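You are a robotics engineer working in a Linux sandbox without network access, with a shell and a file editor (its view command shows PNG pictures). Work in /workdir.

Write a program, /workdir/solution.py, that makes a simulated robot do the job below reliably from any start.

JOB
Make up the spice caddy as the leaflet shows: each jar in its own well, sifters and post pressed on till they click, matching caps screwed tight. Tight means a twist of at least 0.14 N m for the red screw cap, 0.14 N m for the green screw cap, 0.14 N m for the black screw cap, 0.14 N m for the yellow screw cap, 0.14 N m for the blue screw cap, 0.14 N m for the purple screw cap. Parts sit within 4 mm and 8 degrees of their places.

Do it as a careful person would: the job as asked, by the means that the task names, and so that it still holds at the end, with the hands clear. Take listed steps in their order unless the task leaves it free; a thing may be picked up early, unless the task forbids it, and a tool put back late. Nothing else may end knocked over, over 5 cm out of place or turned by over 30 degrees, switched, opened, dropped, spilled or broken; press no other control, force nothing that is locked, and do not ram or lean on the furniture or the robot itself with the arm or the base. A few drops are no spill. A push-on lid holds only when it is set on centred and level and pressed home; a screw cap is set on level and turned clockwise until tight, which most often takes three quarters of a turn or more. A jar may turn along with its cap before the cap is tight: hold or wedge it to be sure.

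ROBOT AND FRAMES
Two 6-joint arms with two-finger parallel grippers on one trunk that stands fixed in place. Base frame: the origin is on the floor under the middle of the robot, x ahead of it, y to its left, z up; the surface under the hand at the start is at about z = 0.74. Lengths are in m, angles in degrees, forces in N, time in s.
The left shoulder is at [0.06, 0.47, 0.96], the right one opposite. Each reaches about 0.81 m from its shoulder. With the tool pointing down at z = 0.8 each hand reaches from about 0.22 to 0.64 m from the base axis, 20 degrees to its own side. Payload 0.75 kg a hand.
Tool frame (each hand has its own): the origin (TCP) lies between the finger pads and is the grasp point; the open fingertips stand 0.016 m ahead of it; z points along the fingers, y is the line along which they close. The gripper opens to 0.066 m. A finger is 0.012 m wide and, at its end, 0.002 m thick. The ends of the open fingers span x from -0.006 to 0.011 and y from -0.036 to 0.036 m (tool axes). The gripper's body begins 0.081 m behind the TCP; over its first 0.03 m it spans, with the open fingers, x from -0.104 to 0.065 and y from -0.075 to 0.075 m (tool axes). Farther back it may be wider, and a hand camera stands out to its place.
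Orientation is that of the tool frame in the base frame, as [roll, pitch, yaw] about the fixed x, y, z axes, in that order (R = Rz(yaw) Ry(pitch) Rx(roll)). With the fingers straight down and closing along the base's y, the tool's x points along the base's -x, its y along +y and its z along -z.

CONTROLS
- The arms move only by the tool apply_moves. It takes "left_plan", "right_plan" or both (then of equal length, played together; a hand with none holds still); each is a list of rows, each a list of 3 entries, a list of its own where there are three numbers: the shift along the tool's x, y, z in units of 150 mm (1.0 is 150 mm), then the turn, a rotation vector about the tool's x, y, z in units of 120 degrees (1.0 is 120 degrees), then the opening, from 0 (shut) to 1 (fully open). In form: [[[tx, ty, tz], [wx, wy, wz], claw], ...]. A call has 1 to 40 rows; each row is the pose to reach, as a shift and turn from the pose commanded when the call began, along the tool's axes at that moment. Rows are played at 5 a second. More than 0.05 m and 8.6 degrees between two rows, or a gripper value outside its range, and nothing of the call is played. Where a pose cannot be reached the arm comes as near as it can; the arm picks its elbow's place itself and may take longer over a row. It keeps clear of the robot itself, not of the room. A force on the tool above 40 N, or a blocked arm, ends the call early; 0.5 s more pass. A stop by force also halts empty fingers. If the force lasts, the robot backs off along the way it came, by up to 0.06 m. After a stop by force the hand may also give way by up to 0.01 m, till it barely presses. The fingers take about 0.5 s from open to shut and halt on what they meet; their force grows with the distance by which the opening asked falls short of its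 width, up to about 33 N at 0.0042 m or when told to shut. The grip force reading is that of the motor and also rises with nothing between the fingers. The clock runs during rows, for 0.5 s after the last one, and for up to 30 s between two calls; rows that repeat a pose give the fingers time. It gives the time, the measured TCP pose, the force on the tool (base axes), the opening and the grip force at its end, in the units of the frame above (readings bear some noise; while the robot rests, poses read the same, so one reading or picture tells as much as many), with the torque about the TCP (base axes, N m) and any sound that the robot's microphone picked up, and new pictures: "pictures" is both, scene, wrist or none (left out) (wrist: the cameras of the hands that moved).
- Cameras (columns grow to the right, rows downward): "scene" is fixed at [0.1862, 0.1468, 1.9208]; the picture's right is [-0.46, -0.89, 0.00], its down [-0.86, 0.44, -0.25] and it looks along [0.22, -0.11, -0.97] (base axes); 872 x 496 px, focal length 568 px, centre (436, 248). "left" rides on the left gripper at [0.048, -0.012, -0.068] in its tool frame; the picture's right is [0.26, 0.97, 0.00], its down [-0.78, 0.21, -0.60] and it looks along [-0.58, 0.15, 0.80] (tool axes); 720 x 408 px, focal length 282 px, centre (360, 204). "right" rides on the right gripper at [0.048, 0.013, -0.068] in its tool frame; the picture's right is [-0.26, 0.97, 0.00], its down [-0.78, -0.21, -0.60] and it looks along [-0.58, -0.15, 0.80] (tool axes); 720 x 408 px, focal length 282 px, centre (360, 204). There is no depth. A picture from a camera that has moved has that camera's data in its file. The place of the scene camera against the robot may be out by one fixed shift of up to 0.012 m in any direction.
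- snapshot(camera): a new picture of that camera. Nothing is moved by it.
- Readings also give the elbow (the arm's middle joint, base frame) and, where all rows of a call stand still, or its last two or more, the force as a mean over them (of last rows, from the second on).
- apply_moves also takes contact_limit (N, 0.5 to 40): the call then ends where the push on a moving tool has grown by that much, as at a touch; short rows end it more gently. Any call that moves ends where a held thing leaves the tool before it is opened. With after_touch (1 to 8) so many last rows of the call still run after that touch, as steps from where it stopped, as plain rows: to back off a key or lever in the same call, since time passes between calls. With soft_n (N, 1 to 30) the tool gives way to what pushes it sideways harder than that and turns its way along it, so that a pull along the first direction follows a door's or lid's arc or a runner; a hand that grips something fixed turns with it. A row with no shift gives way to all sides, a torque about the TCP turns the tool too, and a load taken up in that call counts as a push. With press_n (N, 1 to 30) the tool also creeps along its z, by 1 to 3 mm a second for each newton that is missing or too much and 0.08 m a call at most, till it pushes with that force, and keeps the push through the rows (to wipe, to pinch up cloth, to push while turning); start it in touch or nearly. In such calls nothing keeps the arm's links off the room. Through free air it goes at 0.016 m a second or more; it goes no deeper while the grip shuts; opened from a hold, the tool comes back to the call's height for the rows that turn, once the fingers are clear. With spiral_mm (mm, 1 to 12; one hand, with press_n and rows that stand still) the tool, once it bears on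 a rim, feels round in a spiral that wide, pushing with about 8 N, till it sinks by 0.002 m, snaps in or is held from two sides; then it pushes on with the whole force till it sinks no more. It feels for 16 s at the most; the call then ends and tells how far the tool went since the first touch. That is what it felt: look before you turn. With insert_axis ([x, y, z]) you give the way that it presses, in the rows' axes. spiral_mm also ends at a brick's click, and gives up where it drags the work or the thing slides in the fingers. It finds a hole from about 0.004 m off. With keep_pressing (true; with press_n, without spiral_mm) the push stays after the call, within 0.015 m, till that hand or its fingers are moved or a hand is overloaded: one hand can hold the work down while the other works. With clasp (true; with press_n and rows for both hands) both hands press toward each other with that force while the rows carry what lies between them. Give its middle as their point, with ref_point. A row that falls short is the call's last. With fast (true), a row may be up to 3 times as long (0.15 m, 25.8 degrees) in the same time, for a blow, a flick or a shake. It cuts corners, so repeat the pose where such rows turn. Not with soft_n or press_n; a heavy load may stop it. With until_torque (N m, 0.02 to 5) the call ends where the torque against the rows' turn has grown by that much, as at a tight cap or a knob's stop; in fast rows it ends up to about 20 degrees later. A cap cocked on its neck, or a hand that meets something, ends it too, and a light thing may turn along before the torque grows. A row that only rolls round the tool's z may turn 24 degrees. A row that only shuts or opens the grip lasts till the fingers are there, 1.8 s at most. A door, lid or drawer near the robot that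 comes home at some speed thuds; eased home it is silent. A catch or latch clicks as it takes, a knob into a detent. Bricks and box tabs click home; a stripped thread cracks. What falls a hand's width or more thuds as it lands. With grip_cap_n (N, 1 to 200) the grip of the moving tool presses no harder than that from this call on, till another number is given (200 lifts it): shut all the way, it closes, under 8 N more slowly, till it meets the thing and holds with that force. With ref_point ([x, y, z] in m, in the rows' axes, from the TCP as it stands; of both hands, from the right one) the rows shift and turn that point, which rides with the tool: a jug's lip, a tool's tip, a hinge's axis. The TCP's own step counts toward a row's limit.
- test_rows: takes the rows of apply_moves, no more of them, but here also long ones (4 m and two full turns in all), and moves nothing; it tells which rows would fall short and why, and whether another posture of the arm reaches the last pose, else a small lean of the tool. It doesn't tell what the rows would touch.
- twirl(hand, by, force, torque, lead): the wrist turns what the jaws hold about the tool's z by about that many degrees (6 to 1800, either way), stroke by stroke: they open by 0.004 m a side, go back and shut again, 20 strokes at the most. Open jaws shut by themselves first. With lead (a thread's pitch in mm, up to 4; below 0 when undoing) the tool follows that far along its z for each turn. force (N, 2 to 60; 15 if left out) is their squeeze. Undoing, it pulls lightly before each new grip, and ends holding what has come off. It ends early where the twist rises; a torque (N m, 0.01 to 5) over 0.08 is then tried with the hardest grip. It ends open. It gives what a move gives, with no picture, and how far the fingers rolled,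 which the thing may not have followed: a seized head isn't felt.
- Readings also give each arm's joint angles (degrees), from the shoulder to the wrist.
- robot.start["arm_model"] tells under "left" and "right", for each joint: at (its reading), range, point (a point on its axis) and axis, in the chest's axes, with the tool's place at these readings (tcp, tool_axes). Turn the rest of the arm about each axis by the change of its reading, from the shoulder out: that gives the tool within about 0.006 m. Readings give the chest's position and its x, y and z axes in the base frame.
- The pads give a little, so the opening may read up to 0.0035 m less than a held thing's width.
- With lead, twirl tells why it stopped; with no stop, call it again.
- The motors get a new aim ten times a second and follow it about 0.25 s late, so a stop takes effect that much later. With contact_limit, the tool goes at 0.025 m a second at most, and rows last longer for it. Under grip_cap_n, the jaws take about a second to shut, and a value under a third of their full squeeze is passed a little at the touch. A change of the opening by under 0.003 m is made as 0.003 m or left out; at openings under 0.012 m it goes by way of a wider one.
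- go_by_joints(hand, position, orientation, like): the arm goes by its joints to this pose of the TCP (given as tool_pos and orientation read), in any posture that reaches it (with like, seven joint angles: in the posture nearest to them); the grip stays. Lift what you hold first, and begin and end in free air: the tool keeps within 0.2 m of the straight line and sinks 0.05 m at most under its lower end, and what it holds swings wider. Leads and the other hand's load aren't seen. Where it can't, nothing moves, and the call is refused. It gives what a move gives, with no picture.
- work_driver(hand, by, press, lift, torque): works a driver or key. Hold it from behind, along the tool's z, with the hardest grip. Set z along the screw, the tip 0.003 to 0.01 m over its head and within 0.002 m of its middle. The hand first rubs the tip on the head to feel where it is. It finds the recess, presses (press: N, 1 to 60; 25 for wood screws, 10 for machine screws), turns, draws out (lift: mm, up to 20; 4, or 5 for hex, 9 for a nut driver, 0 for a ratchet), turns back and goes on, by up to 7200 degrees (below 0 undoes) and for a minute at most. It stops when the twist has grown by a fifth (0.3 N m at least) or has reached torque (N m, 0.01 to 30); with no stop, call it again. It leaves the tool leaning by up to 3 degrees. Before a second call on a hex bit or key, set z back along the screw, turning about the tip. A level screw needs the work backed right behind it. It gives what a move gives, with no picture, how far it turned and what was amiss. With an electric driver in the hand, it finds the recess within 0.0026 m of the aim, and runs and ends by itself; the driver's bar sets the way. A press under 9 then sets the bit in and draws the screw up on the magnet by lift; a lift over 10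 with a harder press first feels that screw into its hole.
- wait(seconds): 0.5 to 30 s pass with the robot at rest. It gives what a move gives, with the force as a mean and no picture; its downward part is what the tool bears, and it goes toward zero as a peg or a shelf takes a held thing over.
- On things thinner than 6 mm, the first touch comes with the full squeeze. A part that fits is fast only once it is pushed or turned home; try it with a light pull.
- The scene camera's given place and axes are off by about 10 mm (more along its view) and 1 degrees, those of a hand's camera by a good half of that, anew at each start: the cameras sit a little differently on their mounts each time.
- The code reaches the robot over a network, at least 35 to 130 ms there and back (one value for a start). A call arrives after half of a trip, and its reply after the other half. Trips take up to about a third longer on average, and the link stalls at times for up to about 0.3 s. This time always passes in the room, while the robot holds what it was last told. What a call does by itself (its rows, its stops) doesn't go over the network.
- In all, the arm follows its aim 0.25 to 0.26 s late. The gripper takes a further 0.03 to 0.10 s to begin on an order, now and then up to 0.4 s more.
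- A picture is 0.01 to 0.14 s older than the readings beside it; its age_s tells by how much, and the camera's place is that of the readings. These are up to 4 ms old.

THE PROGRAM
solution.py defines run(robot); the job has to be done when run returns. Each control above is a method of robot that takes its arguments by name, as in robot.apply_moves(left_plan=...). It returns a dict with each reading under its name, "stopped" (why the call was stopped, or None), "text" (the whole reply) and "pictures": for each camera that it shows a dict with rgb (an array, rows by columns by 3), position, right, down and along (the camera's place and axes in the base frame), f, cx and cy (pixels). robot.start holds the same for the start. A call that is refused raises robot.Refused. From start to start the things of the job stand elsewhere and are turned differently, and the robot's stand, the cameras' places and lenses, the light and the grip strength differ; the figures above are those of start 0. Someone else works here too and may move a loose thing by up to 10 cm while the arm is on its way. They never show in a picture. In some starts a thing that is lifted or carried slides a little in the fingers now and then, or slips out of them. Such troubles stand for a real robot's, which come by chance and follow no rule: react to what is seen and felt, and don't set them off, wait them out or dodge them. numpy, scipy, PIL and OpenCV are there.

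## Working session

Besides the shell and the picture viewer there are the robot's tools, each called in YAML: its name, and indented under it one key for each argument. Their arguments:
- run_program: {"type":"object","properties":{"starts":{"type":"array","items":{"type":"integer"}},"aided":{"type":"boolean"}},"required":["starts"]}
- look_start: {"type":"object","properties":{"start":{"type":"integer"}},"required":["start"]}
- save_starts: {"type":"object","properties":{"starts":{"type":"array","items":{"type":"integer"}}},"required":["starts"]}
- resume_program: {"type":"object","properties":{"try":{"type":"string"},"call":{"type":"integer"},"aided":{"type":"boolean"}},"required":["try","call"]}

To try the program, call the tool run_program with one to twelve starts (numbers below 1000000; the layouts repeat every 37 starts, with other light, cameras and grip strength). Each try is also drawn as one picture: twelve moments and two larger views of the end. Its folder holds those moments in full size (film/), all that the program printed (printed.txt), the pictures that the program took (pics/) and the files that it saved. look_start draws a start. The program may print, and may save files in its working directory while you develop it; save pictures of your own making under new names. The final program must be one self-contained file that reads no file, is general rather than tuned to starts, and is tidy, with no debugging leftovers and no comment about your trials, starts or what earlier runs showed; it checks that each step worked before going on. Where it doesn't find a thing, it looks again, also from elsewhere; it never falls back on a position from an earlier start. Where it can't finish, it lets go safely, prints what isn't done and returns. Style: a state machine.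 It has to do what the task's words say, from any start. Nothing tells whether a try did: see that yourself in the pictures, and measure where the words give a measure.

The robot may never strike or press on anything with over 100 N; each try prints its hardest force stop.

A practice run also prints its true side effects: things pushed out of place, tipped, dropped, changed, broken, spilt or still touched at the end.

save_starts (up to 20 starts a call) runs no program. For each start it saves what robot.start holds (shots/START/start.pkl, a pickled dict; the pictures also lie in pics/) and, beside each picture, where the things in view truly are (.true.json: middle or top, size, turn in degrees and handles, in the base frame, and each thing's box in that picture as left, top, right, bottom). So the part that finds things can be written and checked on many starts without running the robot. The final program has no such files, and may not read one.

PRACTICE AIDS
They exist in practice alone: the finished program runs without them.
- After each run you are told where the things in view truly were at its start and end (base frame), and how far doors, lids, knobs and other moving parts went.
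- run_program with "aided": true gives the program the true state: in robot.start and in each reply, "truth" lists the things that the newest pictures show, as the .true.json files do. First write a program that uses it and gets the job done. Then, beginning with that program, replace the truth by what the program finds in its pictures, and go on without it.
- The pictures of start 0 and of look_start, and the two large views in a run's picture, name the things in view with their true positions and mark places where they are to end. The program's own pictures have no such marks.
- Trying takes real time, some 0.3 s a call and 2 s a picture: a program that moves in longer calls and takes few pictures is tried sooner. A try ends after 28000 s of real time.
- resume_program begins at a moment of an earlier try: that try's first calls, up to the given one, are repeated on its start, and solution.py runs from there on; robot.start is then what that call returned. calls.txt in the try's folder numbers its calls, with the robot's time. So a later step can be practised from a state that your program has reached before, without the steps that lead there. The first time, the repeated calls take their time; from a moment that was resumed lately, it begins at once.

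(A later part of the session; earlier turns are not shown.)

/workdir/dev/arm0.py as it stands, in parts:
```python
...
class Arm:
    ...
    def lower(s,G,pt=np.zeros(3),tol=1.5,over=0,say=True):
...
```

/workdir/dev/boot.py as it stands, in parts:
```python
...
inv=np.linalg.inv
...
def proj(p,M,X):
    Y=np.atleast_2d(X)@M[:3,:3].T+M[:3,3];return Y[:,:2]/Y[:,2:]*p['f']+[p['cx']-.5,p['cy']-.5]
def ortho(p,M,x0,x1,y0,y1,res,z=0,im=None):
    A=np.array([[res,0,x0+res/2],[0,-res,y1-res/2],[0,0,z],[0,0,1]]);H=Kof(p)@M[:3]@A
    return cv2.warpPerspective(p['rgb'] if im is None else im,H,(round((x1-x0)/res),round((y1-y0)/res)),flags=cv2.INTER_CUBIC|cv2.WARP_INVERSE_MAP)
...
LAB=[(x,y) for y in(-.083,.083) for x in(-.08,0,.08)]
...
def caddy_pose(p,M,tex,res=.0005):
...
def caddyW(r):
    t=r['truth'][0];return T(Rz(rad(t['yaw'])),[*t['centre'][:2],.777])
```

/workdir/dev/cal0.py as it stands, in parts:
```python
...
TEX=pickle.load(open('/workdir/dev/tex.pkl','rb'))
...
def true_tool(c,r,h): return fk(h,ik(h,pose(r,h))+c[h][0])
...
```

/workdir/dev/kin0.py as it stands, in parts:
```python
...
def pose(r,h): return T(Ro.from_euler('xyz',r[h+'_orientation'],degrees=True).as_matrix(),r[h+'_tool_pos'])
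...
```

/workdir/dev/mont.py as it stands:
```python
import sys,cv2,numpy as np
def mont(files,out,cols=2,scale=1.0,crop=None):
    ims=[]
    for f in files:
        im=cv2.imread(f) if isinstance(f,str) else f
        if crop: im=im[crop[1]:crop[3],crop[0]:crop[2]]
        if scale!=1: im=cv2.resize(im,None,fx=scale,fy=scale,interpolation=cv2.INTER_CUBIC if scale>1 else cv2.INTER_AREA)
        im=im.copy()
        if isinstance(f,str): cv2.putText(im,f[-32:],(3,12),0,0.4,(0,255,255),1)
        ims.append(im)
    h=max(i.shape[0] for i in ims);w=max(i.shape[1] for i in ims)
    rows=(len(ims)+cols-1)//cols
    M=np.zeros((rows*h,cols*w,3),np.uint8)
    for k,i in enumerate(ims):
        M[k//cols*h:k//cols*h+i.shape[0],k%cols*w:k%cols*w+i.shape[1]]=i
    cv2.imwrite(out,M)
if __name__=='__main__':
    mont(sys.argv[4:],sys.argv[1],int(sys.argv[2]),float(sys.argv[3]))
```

View /workdir/v/a.png

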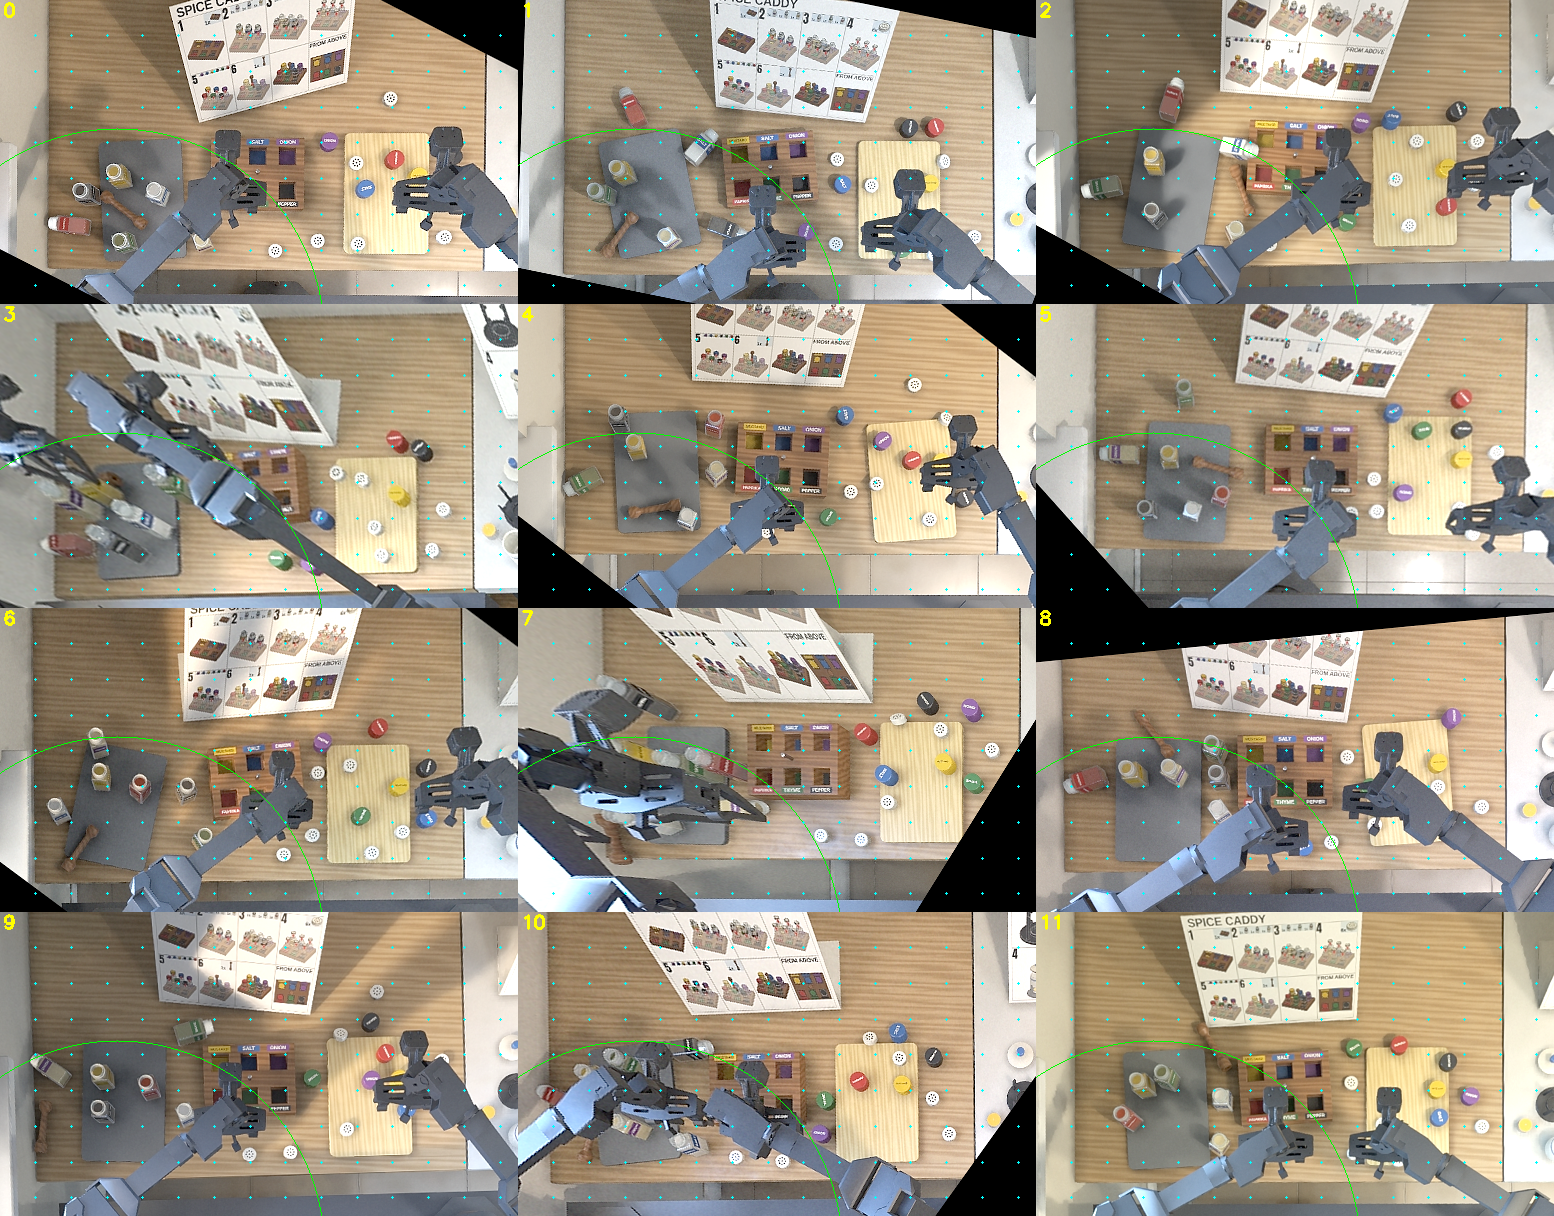

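```bash
cd /workdir; cat > dev/w1.py <<'E'
from cal0 import *
from mont import mont
V=pickle.load(open('dev/V5.pkl','rb'));vs=[]
for k,p in V.items():
    if k[1]<36 and 'caddy' in p['truth'][0]['name']: vs.append((p,p['T'],caddyW(p)))
c=pickle.load(open('dev/cal_6.pkl','rb'))
for f in('006','007','009'):
  for r in pickle.load(open(f'runs/{f}_start6/log.pkl','rb')):
    for h in SH:
        if h in r['pictures'] and r.get('truth') and 'caddy' in r['truth'][0]['name']: vs.append((r['pictures'][h],true_tool(c,r,h)@c[h][1],caddyW(r)))
acc=[[] for _ in LAB];res=.0001
for p,Tc,W in vs:
    M,n,e,XU=caddy_pose(p,inv(Tc)@W,TEX)
    if n<8 or e>.4: continue
    for i,(x,y) in enumerate(LAB):
        o=ortho(p,M,x-.034,x+.034,y-.010,y+.010,.0005).astype('f')
        if cv2.matchTemplate(o,TEX[i].astype('f'),cv2.TM_CCOEFF_NORMED)[0,0]<.9: continue
        u=proj(p,M,[(x,y,0),(x+.001,y,0),(x,y+.001,0)]);sc=np.sqrt(abs(np.linalg.det(u[1:]-u[0])))
        g=ortho(p,M,x-.034,x+.034,y-.010,y+.010,res).astype('f').mean(2);acc[i].append((sc,g))
ims=[];out=[]
for i,a in enumerate(acc):
    a.sort(key=lambda t:-t[0]);a=a[:25];ref=a[0][1][28:-28,48:-48];S=0
    for it in range(2):
        S=0
        for sc,g in a:
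            _,A=cv2.findTransformECC(ref,g,np.float32([[1,0,48],[0,1,28]]),cv2.MOTION_AFFINE);w=cv2.warpAffine(g,A,ref.shape[::-1],flags=cv2.INTER_CUBIC|16);S=S+sc**2*(w-w.mean())/w.std()
        ref=np.float32(S)
    if i==3: S=-S
    lo=np.median(S[:12]);hi=np.percentile(S,92);S=np.clip((S-lo)/(hi-lo),0,1);b=S>.5;b[:,:4]=b[:,-4:]=0;ys,xs=np.nonzero(b)
    print(i,len(a),a[0][0].round(2),a[-1][0].round(2),'x',(xs.min()+48-340)/10,(xs.max()+49-340)/10,'y',(100-28-ys.min())/10,(100-29-ys.max())/10)
    out.append(S[ys.min():ys.max()+1,xs.min():xs.max()+1]);ims+=[np.dstack([(S*255).astype('u1')]*3),np.dstack([(b*255).astype('u1')]*3)]
pickle.dump(out,open('dev/words.pkl','wb'));mont(ims,'v/a.png',2)
E
python3 dev/w1.py
```

```text
Traceback (most recent call last):
  File "/workdir/dev/w1.py", line 8, in <module>
    for r in pickle.load(open(f'runs/{f}_start6/log.pkl','rb')):
                         ~~~~^^^^^^^^^^^^^^^^^^^^^^^^^^^^^^^^^
FileNotFoundError: [Errno 2] No such file or directory: 'runs/006_start6/log.pkl'
```

View /workdir/v/a.png

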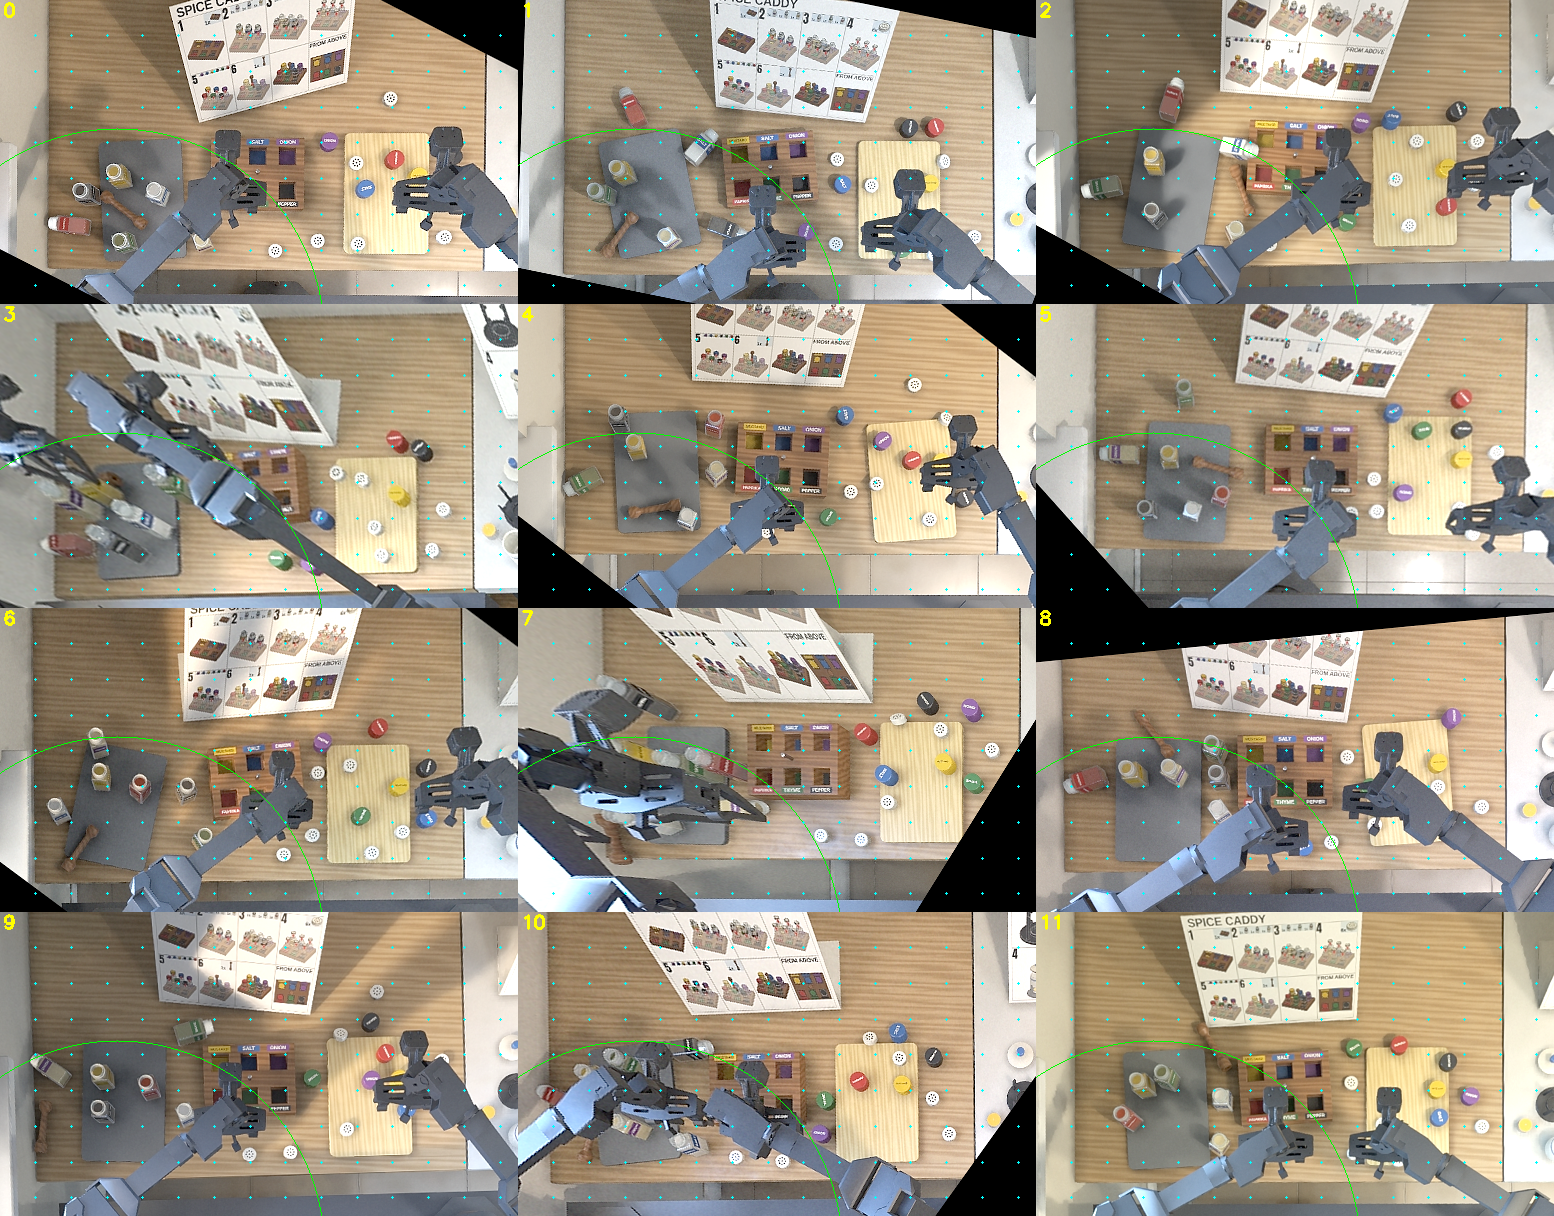

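```bash
cd /workdir; rm v/a.png; sed -i "s/('006','007','009')/('007','009')/" dev/w1.py; python3 dev/w1.py
```

```text
0 25 1.88 0.88 x -24.2 23.7 y 4.4 -3.5
1 25 1.72 1.26 x -23.8 23.2 y 5.3 -4.3
2 25 1.85 1.28 x -23.7 24.0 y 4.8 -3.9
3 25 1.17 0.7 x -24.3 23.9 y 4.4 -3.0
4 25 1.13 0.85 x -16.6 16.7 y 5.4 -4.4
5 25 1.42 0.96 x -21.4 21.0 y 5.2 -4.6
```

View /workdir/v/a.png

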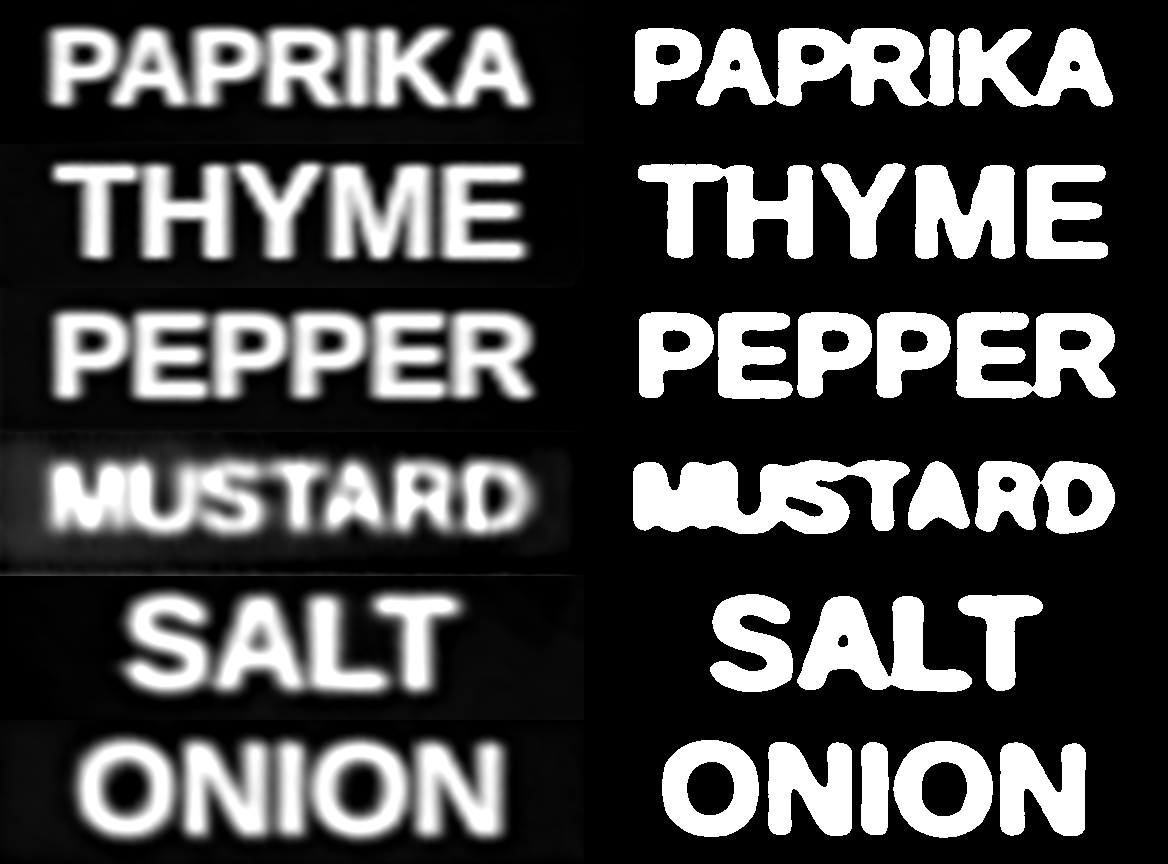

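```bash
cd /workdir; mkdir -p src; cat > src/a_head.py <<'E'
"""Makes up the spice caddy: six jars, six sifters, six caps and the post, in the leaflet's order.

The hand cameras find every part by its print or outline and calibrate the arms on the way.
The left hand does all the fitting, straight from above; the caddy is slid within its reach
first, and parts that it cannot take as they lie are stood up or passed over the table.
"""
import itertools
from functools import lru_cache

import cv2
import numpy as np
from numpy.linalg import inv, norm

cv2.setNumThreads(1)
rad, deg = np.radians, np.degrees

TABLE = 0.74
PAD = 0.01
SPICES = ("ONION", "SALT", "MUSTARD", "PEPPER", "THYME", "PAPRIKA")
WELLS = {spice: np.array([0.08 - 0.08 * (i % 3), 0.046 if i < 3 else -0.046, 0.0])
         for i, spice in enumerate(SPICES)}
CADDY_HALF = np.array([0.125, 0.095])
CADDY_TOP, WELL_FLOOR, PIN_TOP = 0.038, 0.010, 0.058
JAR_HALF, JAR_BODY, JAR_TOP = 0.0218, 0.083, 0.104
SIFTER_RADIUS, SIFTER_TOP = 0.019, 0.012
CAP_RADIUS, CAP_TOP = 0.0228, 0.026
POST_PROFILE = ((0, .015), (.024, .015), (.034, .009), (.11, .008), (.124, .016), (.138, .016),
                (.144, .012), (.146, .006))
POST_TOP = POST_PROFILE[-1][0]
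UP = np.array([0.0, 0.0, 1.0])


# ---------------------------------------------------------------- geometry

def turn(axis, angle):
    """Rotation matrices about a coordinate axis (0, 1 or 2), for one angle or an array."""
    i, j = (axis + 1) % 3, (axis + 2) % 3
    out = np.zeros(np.shape(angle) + (3, 3))
    out[..., axis, axis] = 1
    out[..., i, i] = out[..., j, j] = np.cos(angle)
    out[..., j, i] = np.sin(angle)
    out[..., i, j] = -out[..., j, i]
    return out


def frame(rotation=np.eye(3), origin=(0, 0, 0)):
    shape = np.broadcast_shapes(np.shape(rotation)[:-2], np.shape(origin)[:-1])
    out = np.zeros(shape + (4, 4))
    out[..., :3, :3], out[..., :3, 3], out[..., 3, 3] = rotation, origin, 1
    return out


def shift(x=0.0, y=0.0, z=0.0):
    return frame(origin=(x, y, z))


def carry(pose, points):
    """Points given in a frame (or in each of several), in the frame's parent."""
    points = np.asarray(points, float)
    if points.ndim == 1:
        return pose[..., :3, :3] @ points + pose[..., :3, 3]
    return points @ np.swapaxes(pose[..., :3, :3], -1, -2) + pose[..., None, :3, 3]


def unit(v):
    return v / (norm(v, axis=-1, keepdims=True) + 1e-12)


def from_rotvec(v):
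    return cv2.Rodrigues(np.array(v, float))[0]


def to_rotvec(rotation):
    skew = (rotation - rotation.T)[[2, 0, 1], [1, 2, 0]] / 2
    return unit(skew) * np.arctan2(norm(skew), (np.trace(rotation) - 1) / 2)


def from_twist(v):
    return frame(from_rotvec(v[:3]), v[3:6])


def to_twist(pose):
    return np.r_[to_rotvec(pose[:3, :3]), pose[:3, 3]]


def swing(a, b):
    """The least rotation that takes the direction a to the direction b."""
    axis = np.cross(a, b)
    return from_rotvec(unit(axis) * np.arctan2(norm(axis), np.dot(a, b)))


def tilt_of(pose):
    return deg(np.arccos(np.clip(pose[..., 2, 2], -1, 1)))


def yaw_of(pose):
    return np.arctan2(pose[..., 1, 0], pose[..., 0, 0])


def levelled(pose):
    """The pose turned so that its most nearly vertical axis is vertical."""
    k = np.argmax(abs(pose[2, :3]))
    return frame(swing(pose[:3, k], UP * np.sign(pose[2, k])) @ pose[:3, :3], pose[:3, 3])


def grid(*axes):
    return np.stack(np.meshgrid(*axes, indexing="ij"), -1).reshape(-1, len(axes))


# ---------------------------------------------------------------- kinematics

SHOULDERS = {"left": np.array([0.06, 0.47, 0.96]), "right": np.array([0.06, -0.47, 0.96])}
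UPPER_ARM, FOREARM, HAND = np.array([0.05955, 0.0, 0.3]), 0.3, 0.199744
FLANGE = np.array([[0.0, 0, 1], [0, 1, 0], [-1, 0, 0]])
JOINT_LOW, JOINT_HIGH = rad([-170, -95, 26, -165, 14, -166]), rad([170, 65, 168, 165, 119, 166])


def pointing(yaw, lean=0.0, roll=0.0):
    """The tool pointing down, leant outward along the heading yaw and rolled about its z."""
    return turn(2, yaw) @ turn(1, np.pi - lean) @ turn(2, roll)


def elbow_of(side, q):
    return SHOULDERS[side] + turn(2, q[..., 0]) @ turn(1, q[..., 1]) @ UPPER_ARM


def forward(side, q):
    fore = turn(2, q[..., 0]) @ turn(1, q[..., 1] + q[..., 2] - np.pi / 2)
    tool = fore @ turn(0, q[..., 3]) @ turn(1, q[..., 4]) @ turn(0, q[..., 5]) @ FLANGE
    return frame(tool, elbow_of(side, q) + fore[..., 0] * FOREARM + tool[..., 2] * HAND)


def inverse(side, pose):
    """Joint angles for tool poses; out of reach the arm comes out straight, past its limits."""
    wrist = pose[..., :3, 3] - pose[..., :3, 2] * HAND - SHOULDERS[side]
    span, upper = norm(wrist, axis=-1), norm(UPPER_ARM)
    waist, rise = np.arctan2(wrist[..., 1], wrist[..., 0]), np.arcsin(wrist[..., 2] / span)
    near = np.arccos(np.clip((upper ** 2 + span ** 2 - FOREARM ** 2) / (2 * upper * span), -1, 1))
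    far = np.arccos(np.clip((FOREARM ** 2 + span ** 2 - upper ** 2) / (2 * FOREARM * span), -1, 1))
    lift = np.pi / 2 - rise - near - np.arctan2(UPPER_ARM[0], UPPER_ARM[2])
    rest = turn(1, rise - far) @ turn(2, -waist) @ pose[..., :3, :3] @ FLANGE.T
    return np.stack([waist, lift, far - rise + np.pi / 2 - lift,
                     np.arctan2(rest[..., 1, 0], -rest[..., 2, 0]),
                     np.arccos(np.clip(rest[..., 0, 0], -1, 1)),
                     np.arctan2(rest[..., 0, 1], rest[..., 0, 2])], -1)


def joint_room(q):
    """How far the joints are from the nearest limit."""
    return np.minimum(q - JOINT_LOW, JOINT_HIGH - q).min(-1)


E
cat > src/b_print.py <<'E'
# ---------------------------------------------------------------- prints

# Bold sans capitals: the advance and the pen's strokes, in hundredths of the type size.
LETTERS = {
    "A": (72.2, "8,-4 35,72 37,72 64,-4|19,23 53,23"),
    "D": (72.2, "14,-4 14,72|14,63 36,63 48,60 57,51 61,35 57,19 48,9 37,5 14,5"),
    "E": (66.7, "14,-4 14,72|14,64 56,64|14,35 53,35|14,5 58,5"),
    "H": (72.2, "14,-4 14,72|58,-4 58,72|14,35 58,35"),
    "I": (27.8, "14,-4 14,72"),
    "K": (72.2, "14,-4 14,72|16,25 64,72|34,36 66,-4"),
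    "L": (61.1, "14,-4 14,72|14,5 53,5"),
    "M": (83.3, "13,-4 13,72 18,72 42,2 65,72 70,72 70,-4"),
    "N": (72.2, "13,-4 13,72 59,-4 59,72"),
    "O": (77.8, "39,64 53,61 63,50 66,35 63,19 53,8 39,5 25,8 15,19 12,35 15,50 25,61 39,64"),
    "P": (66.7, "14,-4 14,72|14,63 39,63 50,60 56,52 56,42 50,33 39,30 14,30"),
    "R": (72.2, "14,-4 14,72|14,63 43,63 54,60 59,52 59,44 53,35 42,32 14,32|43,30 64,-4"),
    "S": (66.7, "54,53 48,61 34,64 20,62 12,53 15,44 25,38 44,33 53,27 56,18 49,8 34,4 19,7 10,16"),
    "T": (61.1, "30.5,-4 30.5,64|6,64 55,64"),
    "U": (72.2, "13,72 13,26 16,14 25,7 36,5 47,7 56,14 59,26 59,72"),
    "Y": (66.7, "7,72 33,31 60,72|33,31 33,-4"),
}
KERNED, KERNING, LETTER_HEIGHT = ("PA", "TA", "LT"), 7.4, 68.8
DOTS, DOT_RING, DOT_RADIUS = "DOTS", 0.0095, 0.0022


@lru_cache(None)
def artwork(name):
    """A word in 200 px type, or the sifter's holes at 10 px a mm, light for light, centred."""
    if name == DOTS:
        art = np.full((281, 281), 255, np.uint8)
        spots = [(0, 0)] + list(turn(2, np.arange(8) * np.pi / 4)[:, :2, 0] * DOT_RING * 1e4)
        for x, y in spots:
            cv2.circle(art, (round(140 + x), round(140 + y)), round(DOT_RADIUS * 1e4), 0, -1)
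        return art
    strokes, pen = [], 0.0
    for i, letter in enumerate(name):
        advance, path = LETTERS[letter]
        strokes += [np.array([p.split(",") for p in stroke.split()], float) + (pen, 0)
                    for stroke in path.split("|")]
        pen += advance - KERNING * (name[i:i + 2] in KERNED)
    half = np.array([round(pen) + 40, 130])
    art = np.zeros(2 * half[::-1] + 1, np.uint8)
    lines = [np.int32(np.round((s - (pen / 2, LETTER_HEIGHT / 2)) * (2, -2) + half)) for s in strokes]
    cv2.polylines(art, lines, False, 255, 26)
    art[abs(np.arange(len(art)) - half[1]) > LETTER_HEIGHT] = 0
    return 255 - art if name == "MUSTARD" else art


E
cat > dev/w2.py <<'E'
import pickle,sys
sys.path.insert(0,'dev')
from mont import mont
exec(open('src/a_head.py').read()+open('src/b_print.py').read())
W=pickle.load(open('dev/words.pkl','rb'));ims=[]
for w,n in zip(W,'PAPRIKA THYME PEPPER MUSTARD SALT ONION'.split()):
    a=artwork(n);a=255-a if n=='MUSTARD' else a;ys,xs=np.nonzero(a);b=cv2.GaussianBlur(a,(0,0),7)[ys.min()-2:ys.max()+3,xs.min()-2:xs.max()+3]
    b=cv2.resize(b,w.shape[::-1],interpolation=cv2.INTER_AREA);print(n,np.corrcoef(b.ravel(),w.ravel())[0,1])
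    ims+=[cv2.resize(np.dstack([a]*3),None,fx=.4,fy=.4,interpolation=3),np.dstack([b,(w*255).astype('u1'),b])]
mont(ims,'v/a.png',2)
E
python3 dev/w2.py
```

```text
PAPRIKA 0.9320967853048479
THYME 0.9596587598086384
PEPPER 0.9464092304669982
MUSTARD 0.7933648382647798
SALT 0.9365795316915776
ONION 0.9380983217398807
```

View /workdir/v/a.png

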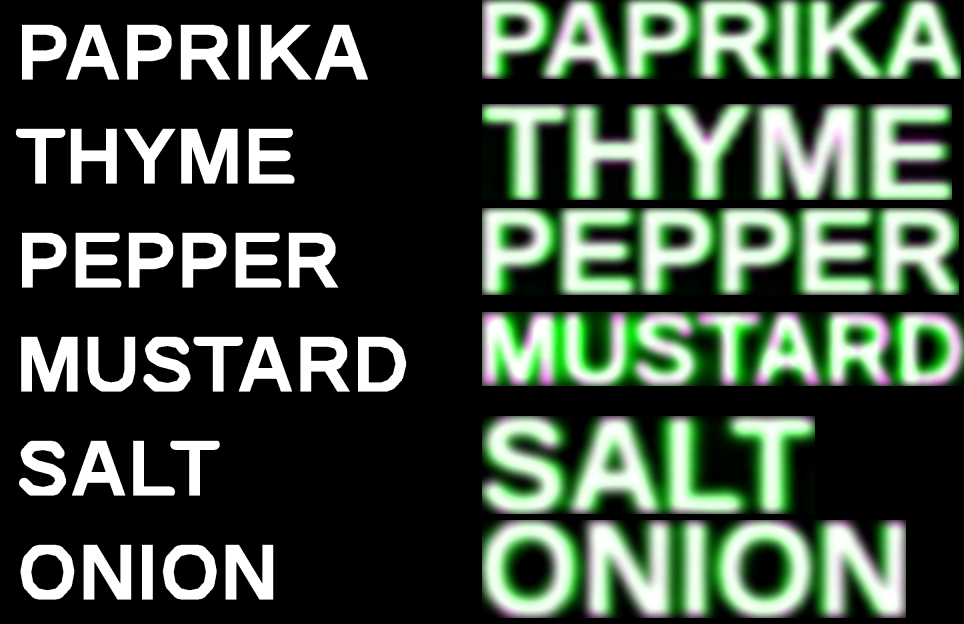

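```bash
cd /workdir; cat >> src/b_print.py <<'E'
@lru_cache(None)
def stencil(name):
    """The artwork at a tenth of its size, and the half extent of the part worth comparing."""
    art = cv2.GaussianBlur(np.float32(artwork(name)), (0, 0), 4)
    rows, columns = (np.array(art.shape) // 2) % 10
    small = np.ascontiguousarray(art[rows::10, columns::10])
    return small, np.array([12, 12] if name == DOTS else [small.shape[1] // 2 - 2, 9])


def slide(x, y):
    return np.array([[1.0, 0, x], [0, 1, y], [0, 0, 1]])


def mapped(homography, points):
    out = np.asarray(points, float) @ homography[:, :2].T + homography[:, 2]
    return out[..., :2] / out[..., 2:]


def cut_out(image, homography, half):
    """The part of the image that the homography puts within half of a plane's origin."""
    size = tuple(int(2 * h + 1) for h in half)
    return cv2.warpPerspective(image, homography @ slide(-half[0], -half[1]), size,
                               flags=cv2.INTER_LINEAR | cv2.WARP_INVERSE_MAP)


def as_seen(name, homography):
    """The stencil, blurred as the camera blurs it under this view."""
    sheet, half = stencil(name)
    ends = mapped(homography, [(0, 0), (1, 0), (0, 1)])
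    taps = grid(np.arange(-7, 8), np.arange(-7, 8))[:, ::-1] @ (ends[1:] - ends[0])
    kernel = np.exp(-(taps ** 2).sum(1) / (2 * 0.7 ** 2)).reshape(15, 15)
    return middle_of(cv2.filter2D(sheet, -1, kernel / kernel.sum()), half)


def middle_of(image, half):
    row, column = np.array(image.shape[:2]) // 2
    return image[row - half[1]:row + half[1] + 1, column - half[0]:column + half[0] + 1]


def standardised(rows):
    rows = np.float32(rows).reshape(len(rows), -1)
    return unit(rows - rows.mean(1, keepdims=True))


def peak_of(scores):
    """The best score and its place (x, y), to a fraction of a cell."""
    _, best, _, (x, y) = cv2.minMaxLoc(scores)
    if not (0 < x < scores.shape[1] - 1 and 0 < y < scores.shape[0] - 1):
        return 0.0, np.array([x, y], float)
    before, after = scores[[y, y - 1], [x - 1, x]], scores[[y, y + 1], [x + 1, x]]
    return best, (x, y) + 0.5 * (before - after) / (before + after - 2 * best - 1e-9)


STRIP = (24, 6)


@lru_cache(None)
def word_bank():
    """Every word as it may look in a strip cut along a blob: slanted, stretched, upside down."""
    strips, keys = [], []
    for name, flip, slant, length, offset in itertools.product(
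            SPICES, (1, -1), np.linspace(-1.2, 1.2, 9), (39, 41.5, 44), (-0.8, 0, 0.8)):
        sheet, half = stencil(name)
        to_sheet = np.array([[flip * 2 * (half[0] - 2.5) / length, flip * slant * 2, 0],
                             [0, flip * 2, 0], [0, 0, 1]]) @ slide(offset, 0)
        soft = cv2.GaussianBlur(np.pad(sheet, 30, "edge"), (0, 0), half[0] / 28, sigmaY=1.8)
        strips.append(cut_out(soft, slide(*np.array(soft.shape[::-1]) // 2) @ to_sheet, STRIP))
        keys.append((name, inv(to_sheet)))
    return standardised(strips), keys


def long_blobs(grey):
    """Maps from a strip to each light or dark blob that is shaped like a word."""
    blobs = []
    for blur in (0.9, 1.6, 2.8):
        finder = cv2.MSER_create(2, int(25 * blur ** 2), int(700 * blur ** 2), 0.6)
        for pixels in finder.detectRegions(cv2.GaussianBlur(grey, (0, 0), blur))[0]:
            middle, axes, spread = cv2.PCACompute2(np.float32(pixels), None)
            length, height = np.sqrt(12 * np.maximum(spread.ravel(), 0))
            if length > 14 and 2.3 * height < length < 16 * height:
                (x, y), (c, s) = middle[0], axes[0]
                blobs.append(np.array([[c, -s, x], [s, c, y], [0, 0, 1]])
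                             @ np.diag([length / 42, height / 7.5, 1]))
    return blobs


def read_words(grey):
    """The spice names in a picture: (score, name, map from the stencil to the picture)."""
    blobs, (bank, keys), words = long_blobs(grey), word_bank(), []
    if not blobs:
        return words
    scores = standardised([cut_out(grey, blob, STRIP) for blob in blobs]) @ bank.T
    scores = scores.reshape(len(blobs), len(SPICES), -1)
    tried = []
    for flat in np.argsort(-scores.max(2), axis=None):
        i, j = divmod(flat, len(SPICES))
        if scores[i, j].max() < 0.68 or len(tried) > 150:
            break
        near = [k for k, spot in tried if abs(spot - blobs[i][:2, 2]).max() < 5]
        if near.count(j) >= 2 or len(near) >= 5:
            continue
        tried.append((j, blobs[i][:2, 2]))
        name, to_strip = keys[j * scores.shape[2] + scores[i, j].argmax()]
        words.append(aligned_word(grey, name, blobs[i] @ to_strip))
    kept = []
    for word in sorted(words, key=lambda w: -w[0]):
        if word[0] > 0.62 and all(norm(word[2][:2, 2] - k[2][:2, 2]) > 8 for k in kept):
            kept.append(word)
    return kept


def aligned_word(grey, name, homography):
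    """Aligns a word with the picture; the score is for the letters, not for the bar they form."""
    half = stencil(name)[1]
    try:
        _, warp = cv2.findTransformECC(
            as_seen(name, homography), np.float32(cut_out(grey, homography, half + 8)),
            np.float32(slide(8, 8)[:2]), cv2.MOTION_AFFINE, (3, 15, 1e-3), None, 1)
    except cv2.error:
        return 0.0, name, homography
    homography = homography @ slide(*(-half - 8)) @ np.vstack([warp, (0, 0, 1)]) @ slide(*half)
    pair = np.float32([as_seen(name, homography), cut_out(grey, homography, half)])
    whole, letters = standardised(pair), pair[:, :, 5:-5]
    letters = standardised(letters - letters.mean(2, keepdims=True))
    return float(min(whole[0] @ whole[1], letters[0] @ letters[1])), name, homography


E
cat > dev/w3.py <<'E'
import pickle,sys,time
sys.path.insert(0,'dev')
from mont import mont
exec(open('src/a_head.py').read()+open('src/b_print.py').read())
V=pickle.load(open('dev/V5.pkl','rb'));ims=[];out={};t=time.time()
for k,p in V.items(): out[k]=read_words(cv2.cvtColor(p['rgb'],cv2.COLOR_RGB2GRAY))
print((time.time()-t)/len(V),np.mean([len(o) for o in out.values()]));pickle.dump(out,open('dev/W5.pkl','wb'))
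for k in[(0,70,'l'),(37,74,'l'),(74,80,'l'),(0,86,'r'),(37,92,'r'),(74,8,'l')]:
    a=(255*(V[k]['rgb'][...,::-1]/255)**.7).astype('u1').copy()
    for s,n,H in out[k]:
        h=stencil(n)[1];c=mapped(H,np.array([(-1,-1),(1,-1),(1,1),(-1,1)])*h);cv2.polylines(a,[np.int32(c.round())],True,(0,255,0));cv2.putText(a,'%s %.2f'%(n[:3],s),tuple(np.int32(c.max(0))),0,.45,(0,255,255))
    ims.append(a)
mont(ims,'v/a.png',2)
E
python3 dev/w3.py
```

```text
0.2683270727434466 3.846774193548387
```

View /workdir/v/a.png

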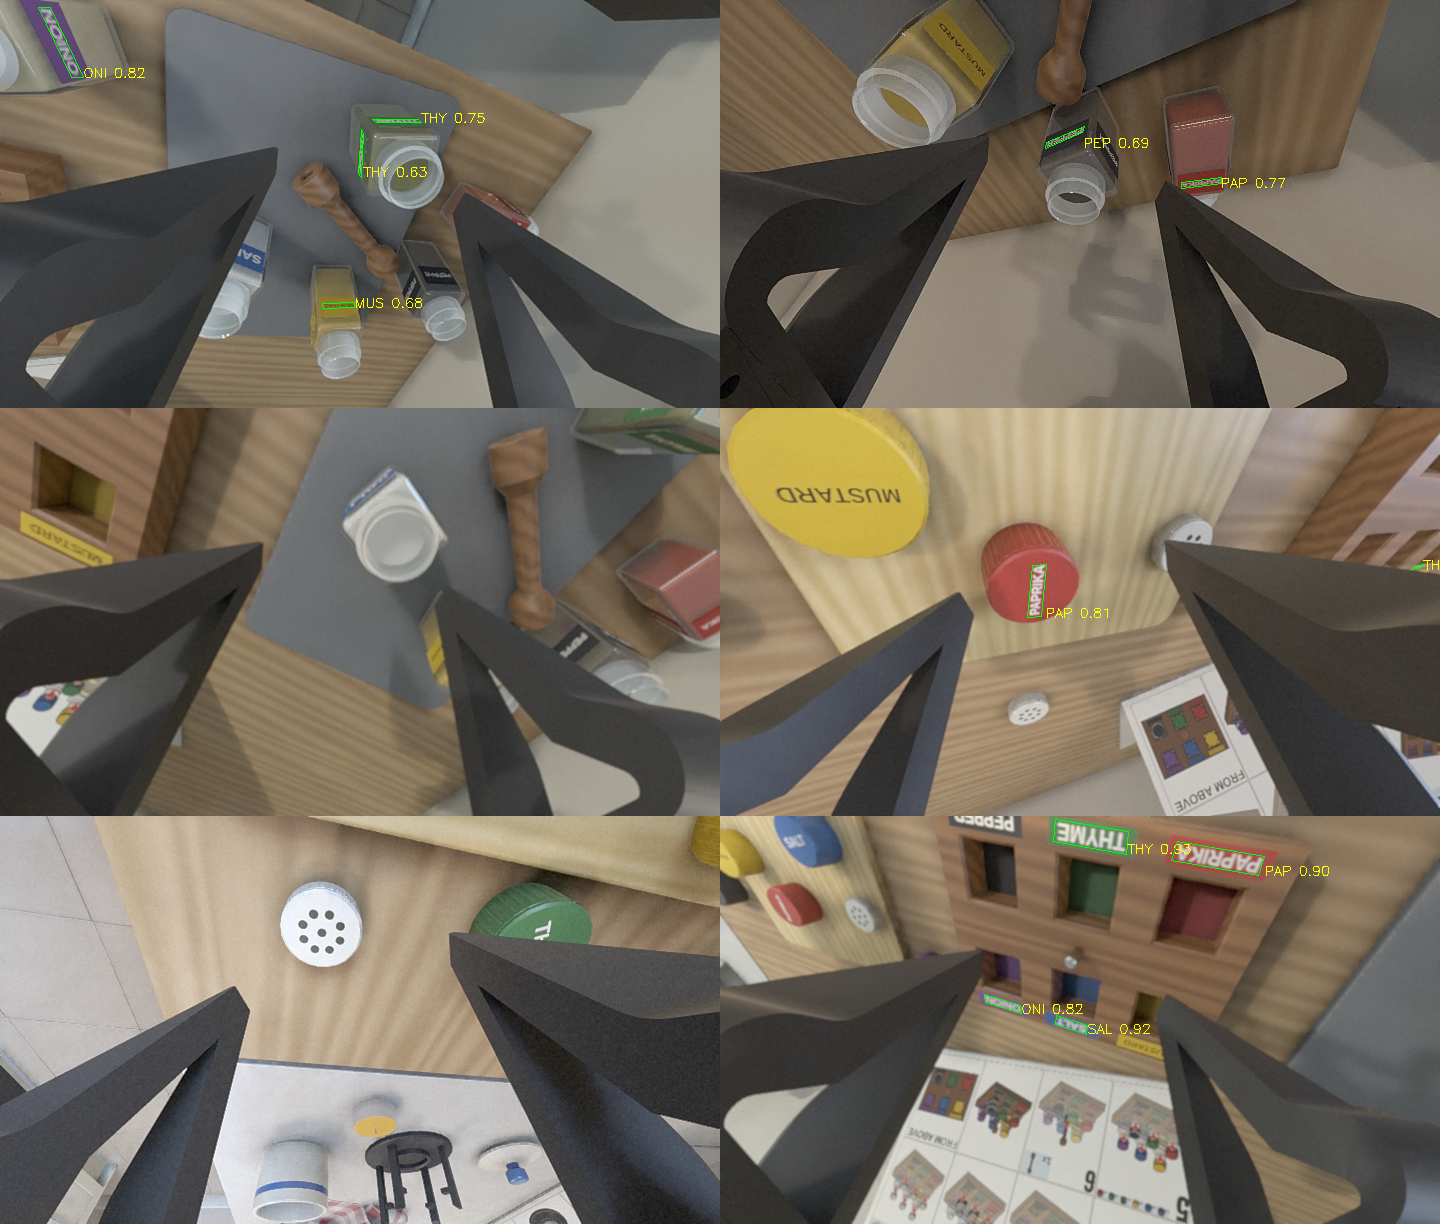

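```bash
cd /workdir; python3 - <<'E'
s=open('src/b_print.py').read()
s=s.replace('''def as_seen(name, homography):''','''def as_seen(name, homography, blur):''').replace("(2 * 0.7 ** 2)","(2 * blur ** 2)")
s=s.replace('''    blobs = []
    for blur in (0.9, 1.6, 2.8):
        finder = cv2.MSER_create(2, int(25 * blur ** 2), int(700 * blur ** 2), 0.6)
        for pixels in finder.detectRegions(cv2.GaussianBlur(grey, (0, 0), blur))[0]:
            middle, axes, spread = cv2.PCACompute2(np.float32(pixels), None)
''','''    blobs, finder = [], cv2.MSER_create(2, 20, 1200, 0.6)
    for blur, step in ((0.9, 1), (1.7, 1), (3.0, 2), (5.0, 3)):
        soft = cv2.GaussianBlur(grey, (0, 0), blur)[::step, ::step]
        for pixels in finder.detectRegions(np.uint8(255 * np.sqrt(soft / soft.max())))[0]:
            middle, axes, spread = cv2.PCACompute2(np.float32(pixels) * step, None)
''')
s=s.replace("def read_words(grey):","def read_words(grey, blur):").replace("aligned_word(grey, name,","aligned_word(grey, blur, name,").replace("as_seen(name, homography),","as_seen(name, homography, blur),").replace("np.float32(cut_out(grey, homography, half + 8))","cut_out(grey, homography, half + 8)")
open('src/b_print.py','w').write(s)
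E
cat > dev/w4.py <<'E'
import pickle,sys,time
sys.path.insert(0,'dev')
from mont import mont
exec(open('src/a_head.py').read()+open('src/b_print.py').read())
np.set_printoptions(suppress=True,linewidth=200)
V=pickle.load(open('dev/V5.pkl','rb'));t=time.time()
if len(sys.argv)>1:
    out={k:read_words(((np.float32(p['rgb'])/255)**2.2).mean(2),.8) for k,p in V.items()}
    print((time.time()-t)/len(V),np.mean([len(o) for o in out.values()]));pickle.dump(out,open('dev/W5.pkl','wb'))
out=pickle.load(open('dev/W5.pkl','rb'))
TR={}
for k,p in V.items():
    for t in p['truth']: TR[t['name']]=t
COL=dict(zip(SPICES,'purple blue yellow black green red'.split()));R={}
for k,p in V.items():
    for s,n,H in out[k]:
        h=stencil(n)[1];uv=np.array([(-1,0),(1,0),(0,1),(0,-1)])*h*.55;d=np.c_[(mapped(H,uv)-[359.5,203.5])/p['f'],np.ones(4)]
        c=TR['spice caddy'];j=TR[f'square {n.lower()} jar'];cp=TR[COL[n]+' screw cap']
        F=[('caddy',frame(turn(2,rad(c['yaw'])),[*c['centre'][:2],.778])@frame(origin=WELLS[n]*[1,.083/.046,0])),('cap',frame(turn(2,rad(cp['yaw'])),[*cp['centre'][:2],cp['foot_top_z'][1]]))]
        if j['tilt']<2: F+=[('jar',frame(turn(2,rad(j['yaw']+90*i)),[*j['centre'][:2],j['foot_top_z'][0]])@frame(turn(0,np.pi/2),[0,-.022,.057])) for i in range(4)]
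        for kind,M in F:
            C=inv(M)@p['T'];D=d@C[:3,:3].T;X=(C[:3,3]-D*C[2,3]/D[:,2:])*1000
            if C[2,3]>0 and norm(X.mean(0))<9 and s>.75: R.setdefault((kind,n),[]).append([s,*X.mean(0)[:2],norm(X[1]-X[0])/h[0]/1.1*20,norm(X[3]-X[2])/h[1]/1.1*20,deg(np.arctan2(*(X[1]-X[0])[1::-1]))])
for k in sorted(R): print(k,len(R[k]),np.median(R[k],0).round(2),np.std(R[k],0).round(2)[3:5],'adv',((artwork(k[1]).shape[1]-81)/200*np.median(R[k],0)[3]).round(1))
E
python3 dev/w4.py 1
```

```text
0.36676829668783373 4.091397849462366Traceback (most recent call last):
  File "/workdir/dev/w4.py", line 18, in <module>
    c=TR['spice caddy'];j=TR[f'square {n.lower()} jar'];cp=TR[COL[n]+' screw cap']
                                                           ~~^^^^^^^^^^^^^^^^^^^^^
KeyError: 'purple screw cap'
```

```bash
cd /workdir; sed -i "s/^COL=/print(list(TR));COL=/; s/cp=TR\[COL\[n\]+' screw cap'\]/cp=TR.get(COL[n]+' screw cap',TR['red screw cap'])/" dev/w4.py; python3 dev/w4.py
```

```text
['spice caddy', 'square paprika jar', 'square thyme jar', 'square pepper jar', 'square mustard jar', 'square salt jar', 'square onion jar', 'sifter', 'red screw cap', 'green screw cap', 'black screw cap', 'yellow screw cap', 'blue screw cap']
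('caddy', 'MUSTARD') 18 [ 0.81  5.65 -1.72  9.68  9.82 -0.74] [0.07 0.4 ] adv 47.6
('caddy', 'ONION') 124 [ 0.87  2.83 -3.82 12.94 13.43 -0.71] [0.11 0.49] adv 42.4
('caddy', 'PAPRIKA') 103 [ 0.86  4.85  0.93 10.85 11.32 -0.38] [0.1  0.36] adv 48.1
('caddy', 'PEPPER') 89 [ 0.89  2.32 -0.52 11.76 12.13 -0.57] [0.1  0.25] adv 47.7
('caddy', 'SALT') 123 [ 0.9   5.21 -2.93 12.93 13.11 -0.74] [0.15 0.35] adv 32.8
('caddy', 'THYME') 141 [ 0.92  3.89  0.16 13.27 13.69 -0.42] [0.13 0.28] adv 46.5
('cap', 'MUSTARD') 18 [ 0.84  3.06 -4.22  6.03  6.16 -0.61] [0.07 0.19] adv 29.7
('cap', 'PAPRIKA') 21 [ 0.88  5.44  5.07  6.77  7.27 -0.5 ] [0.05 0.22] adv 30.0
('cap', 'PEPPER') 14 [ 0.87 -3.04 -4.93  7.26  7.66 -0.3 ] [0.07 0.21] adv 29.5
('cap', 'SALT') 16 [ 0.94 -2.61  2.28 11.08 11.35 -0.34] [0.12 0.17] adv 28.1
('cap', 'THYME') 21 [ 0.9   1.27 -4.08  8.54  8.74  0.03] [0.13 0.37] adv 29.9
('jar', 'MUSTARD') 11 [ 0.82  4.64  1.64  5.82  6.05 -0.33] [0.07 0.22] adv 28.6
('jar', 'ONION') 61 [ 0.86  0.98 -2.12  9.07  9.67 -0.93] [0.16 0.31] adv 29.7
('jar', 'PEPPER') 10 [ 0.82  4.72 -3.6   7.22  7.6  -0.3 ] [0.15 0.17] adv 29.3
('jar', 'SALT') 83 [ 0.91  3.62 -0.27 11.58 12.04 -1.03] [0.26 0.39] adv 29.4
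('jar', 'THYME') 56 [ 0.86  2.6   0.63  8.35  8.98 -0.65] [0.24 0.51] adv 29.2
```

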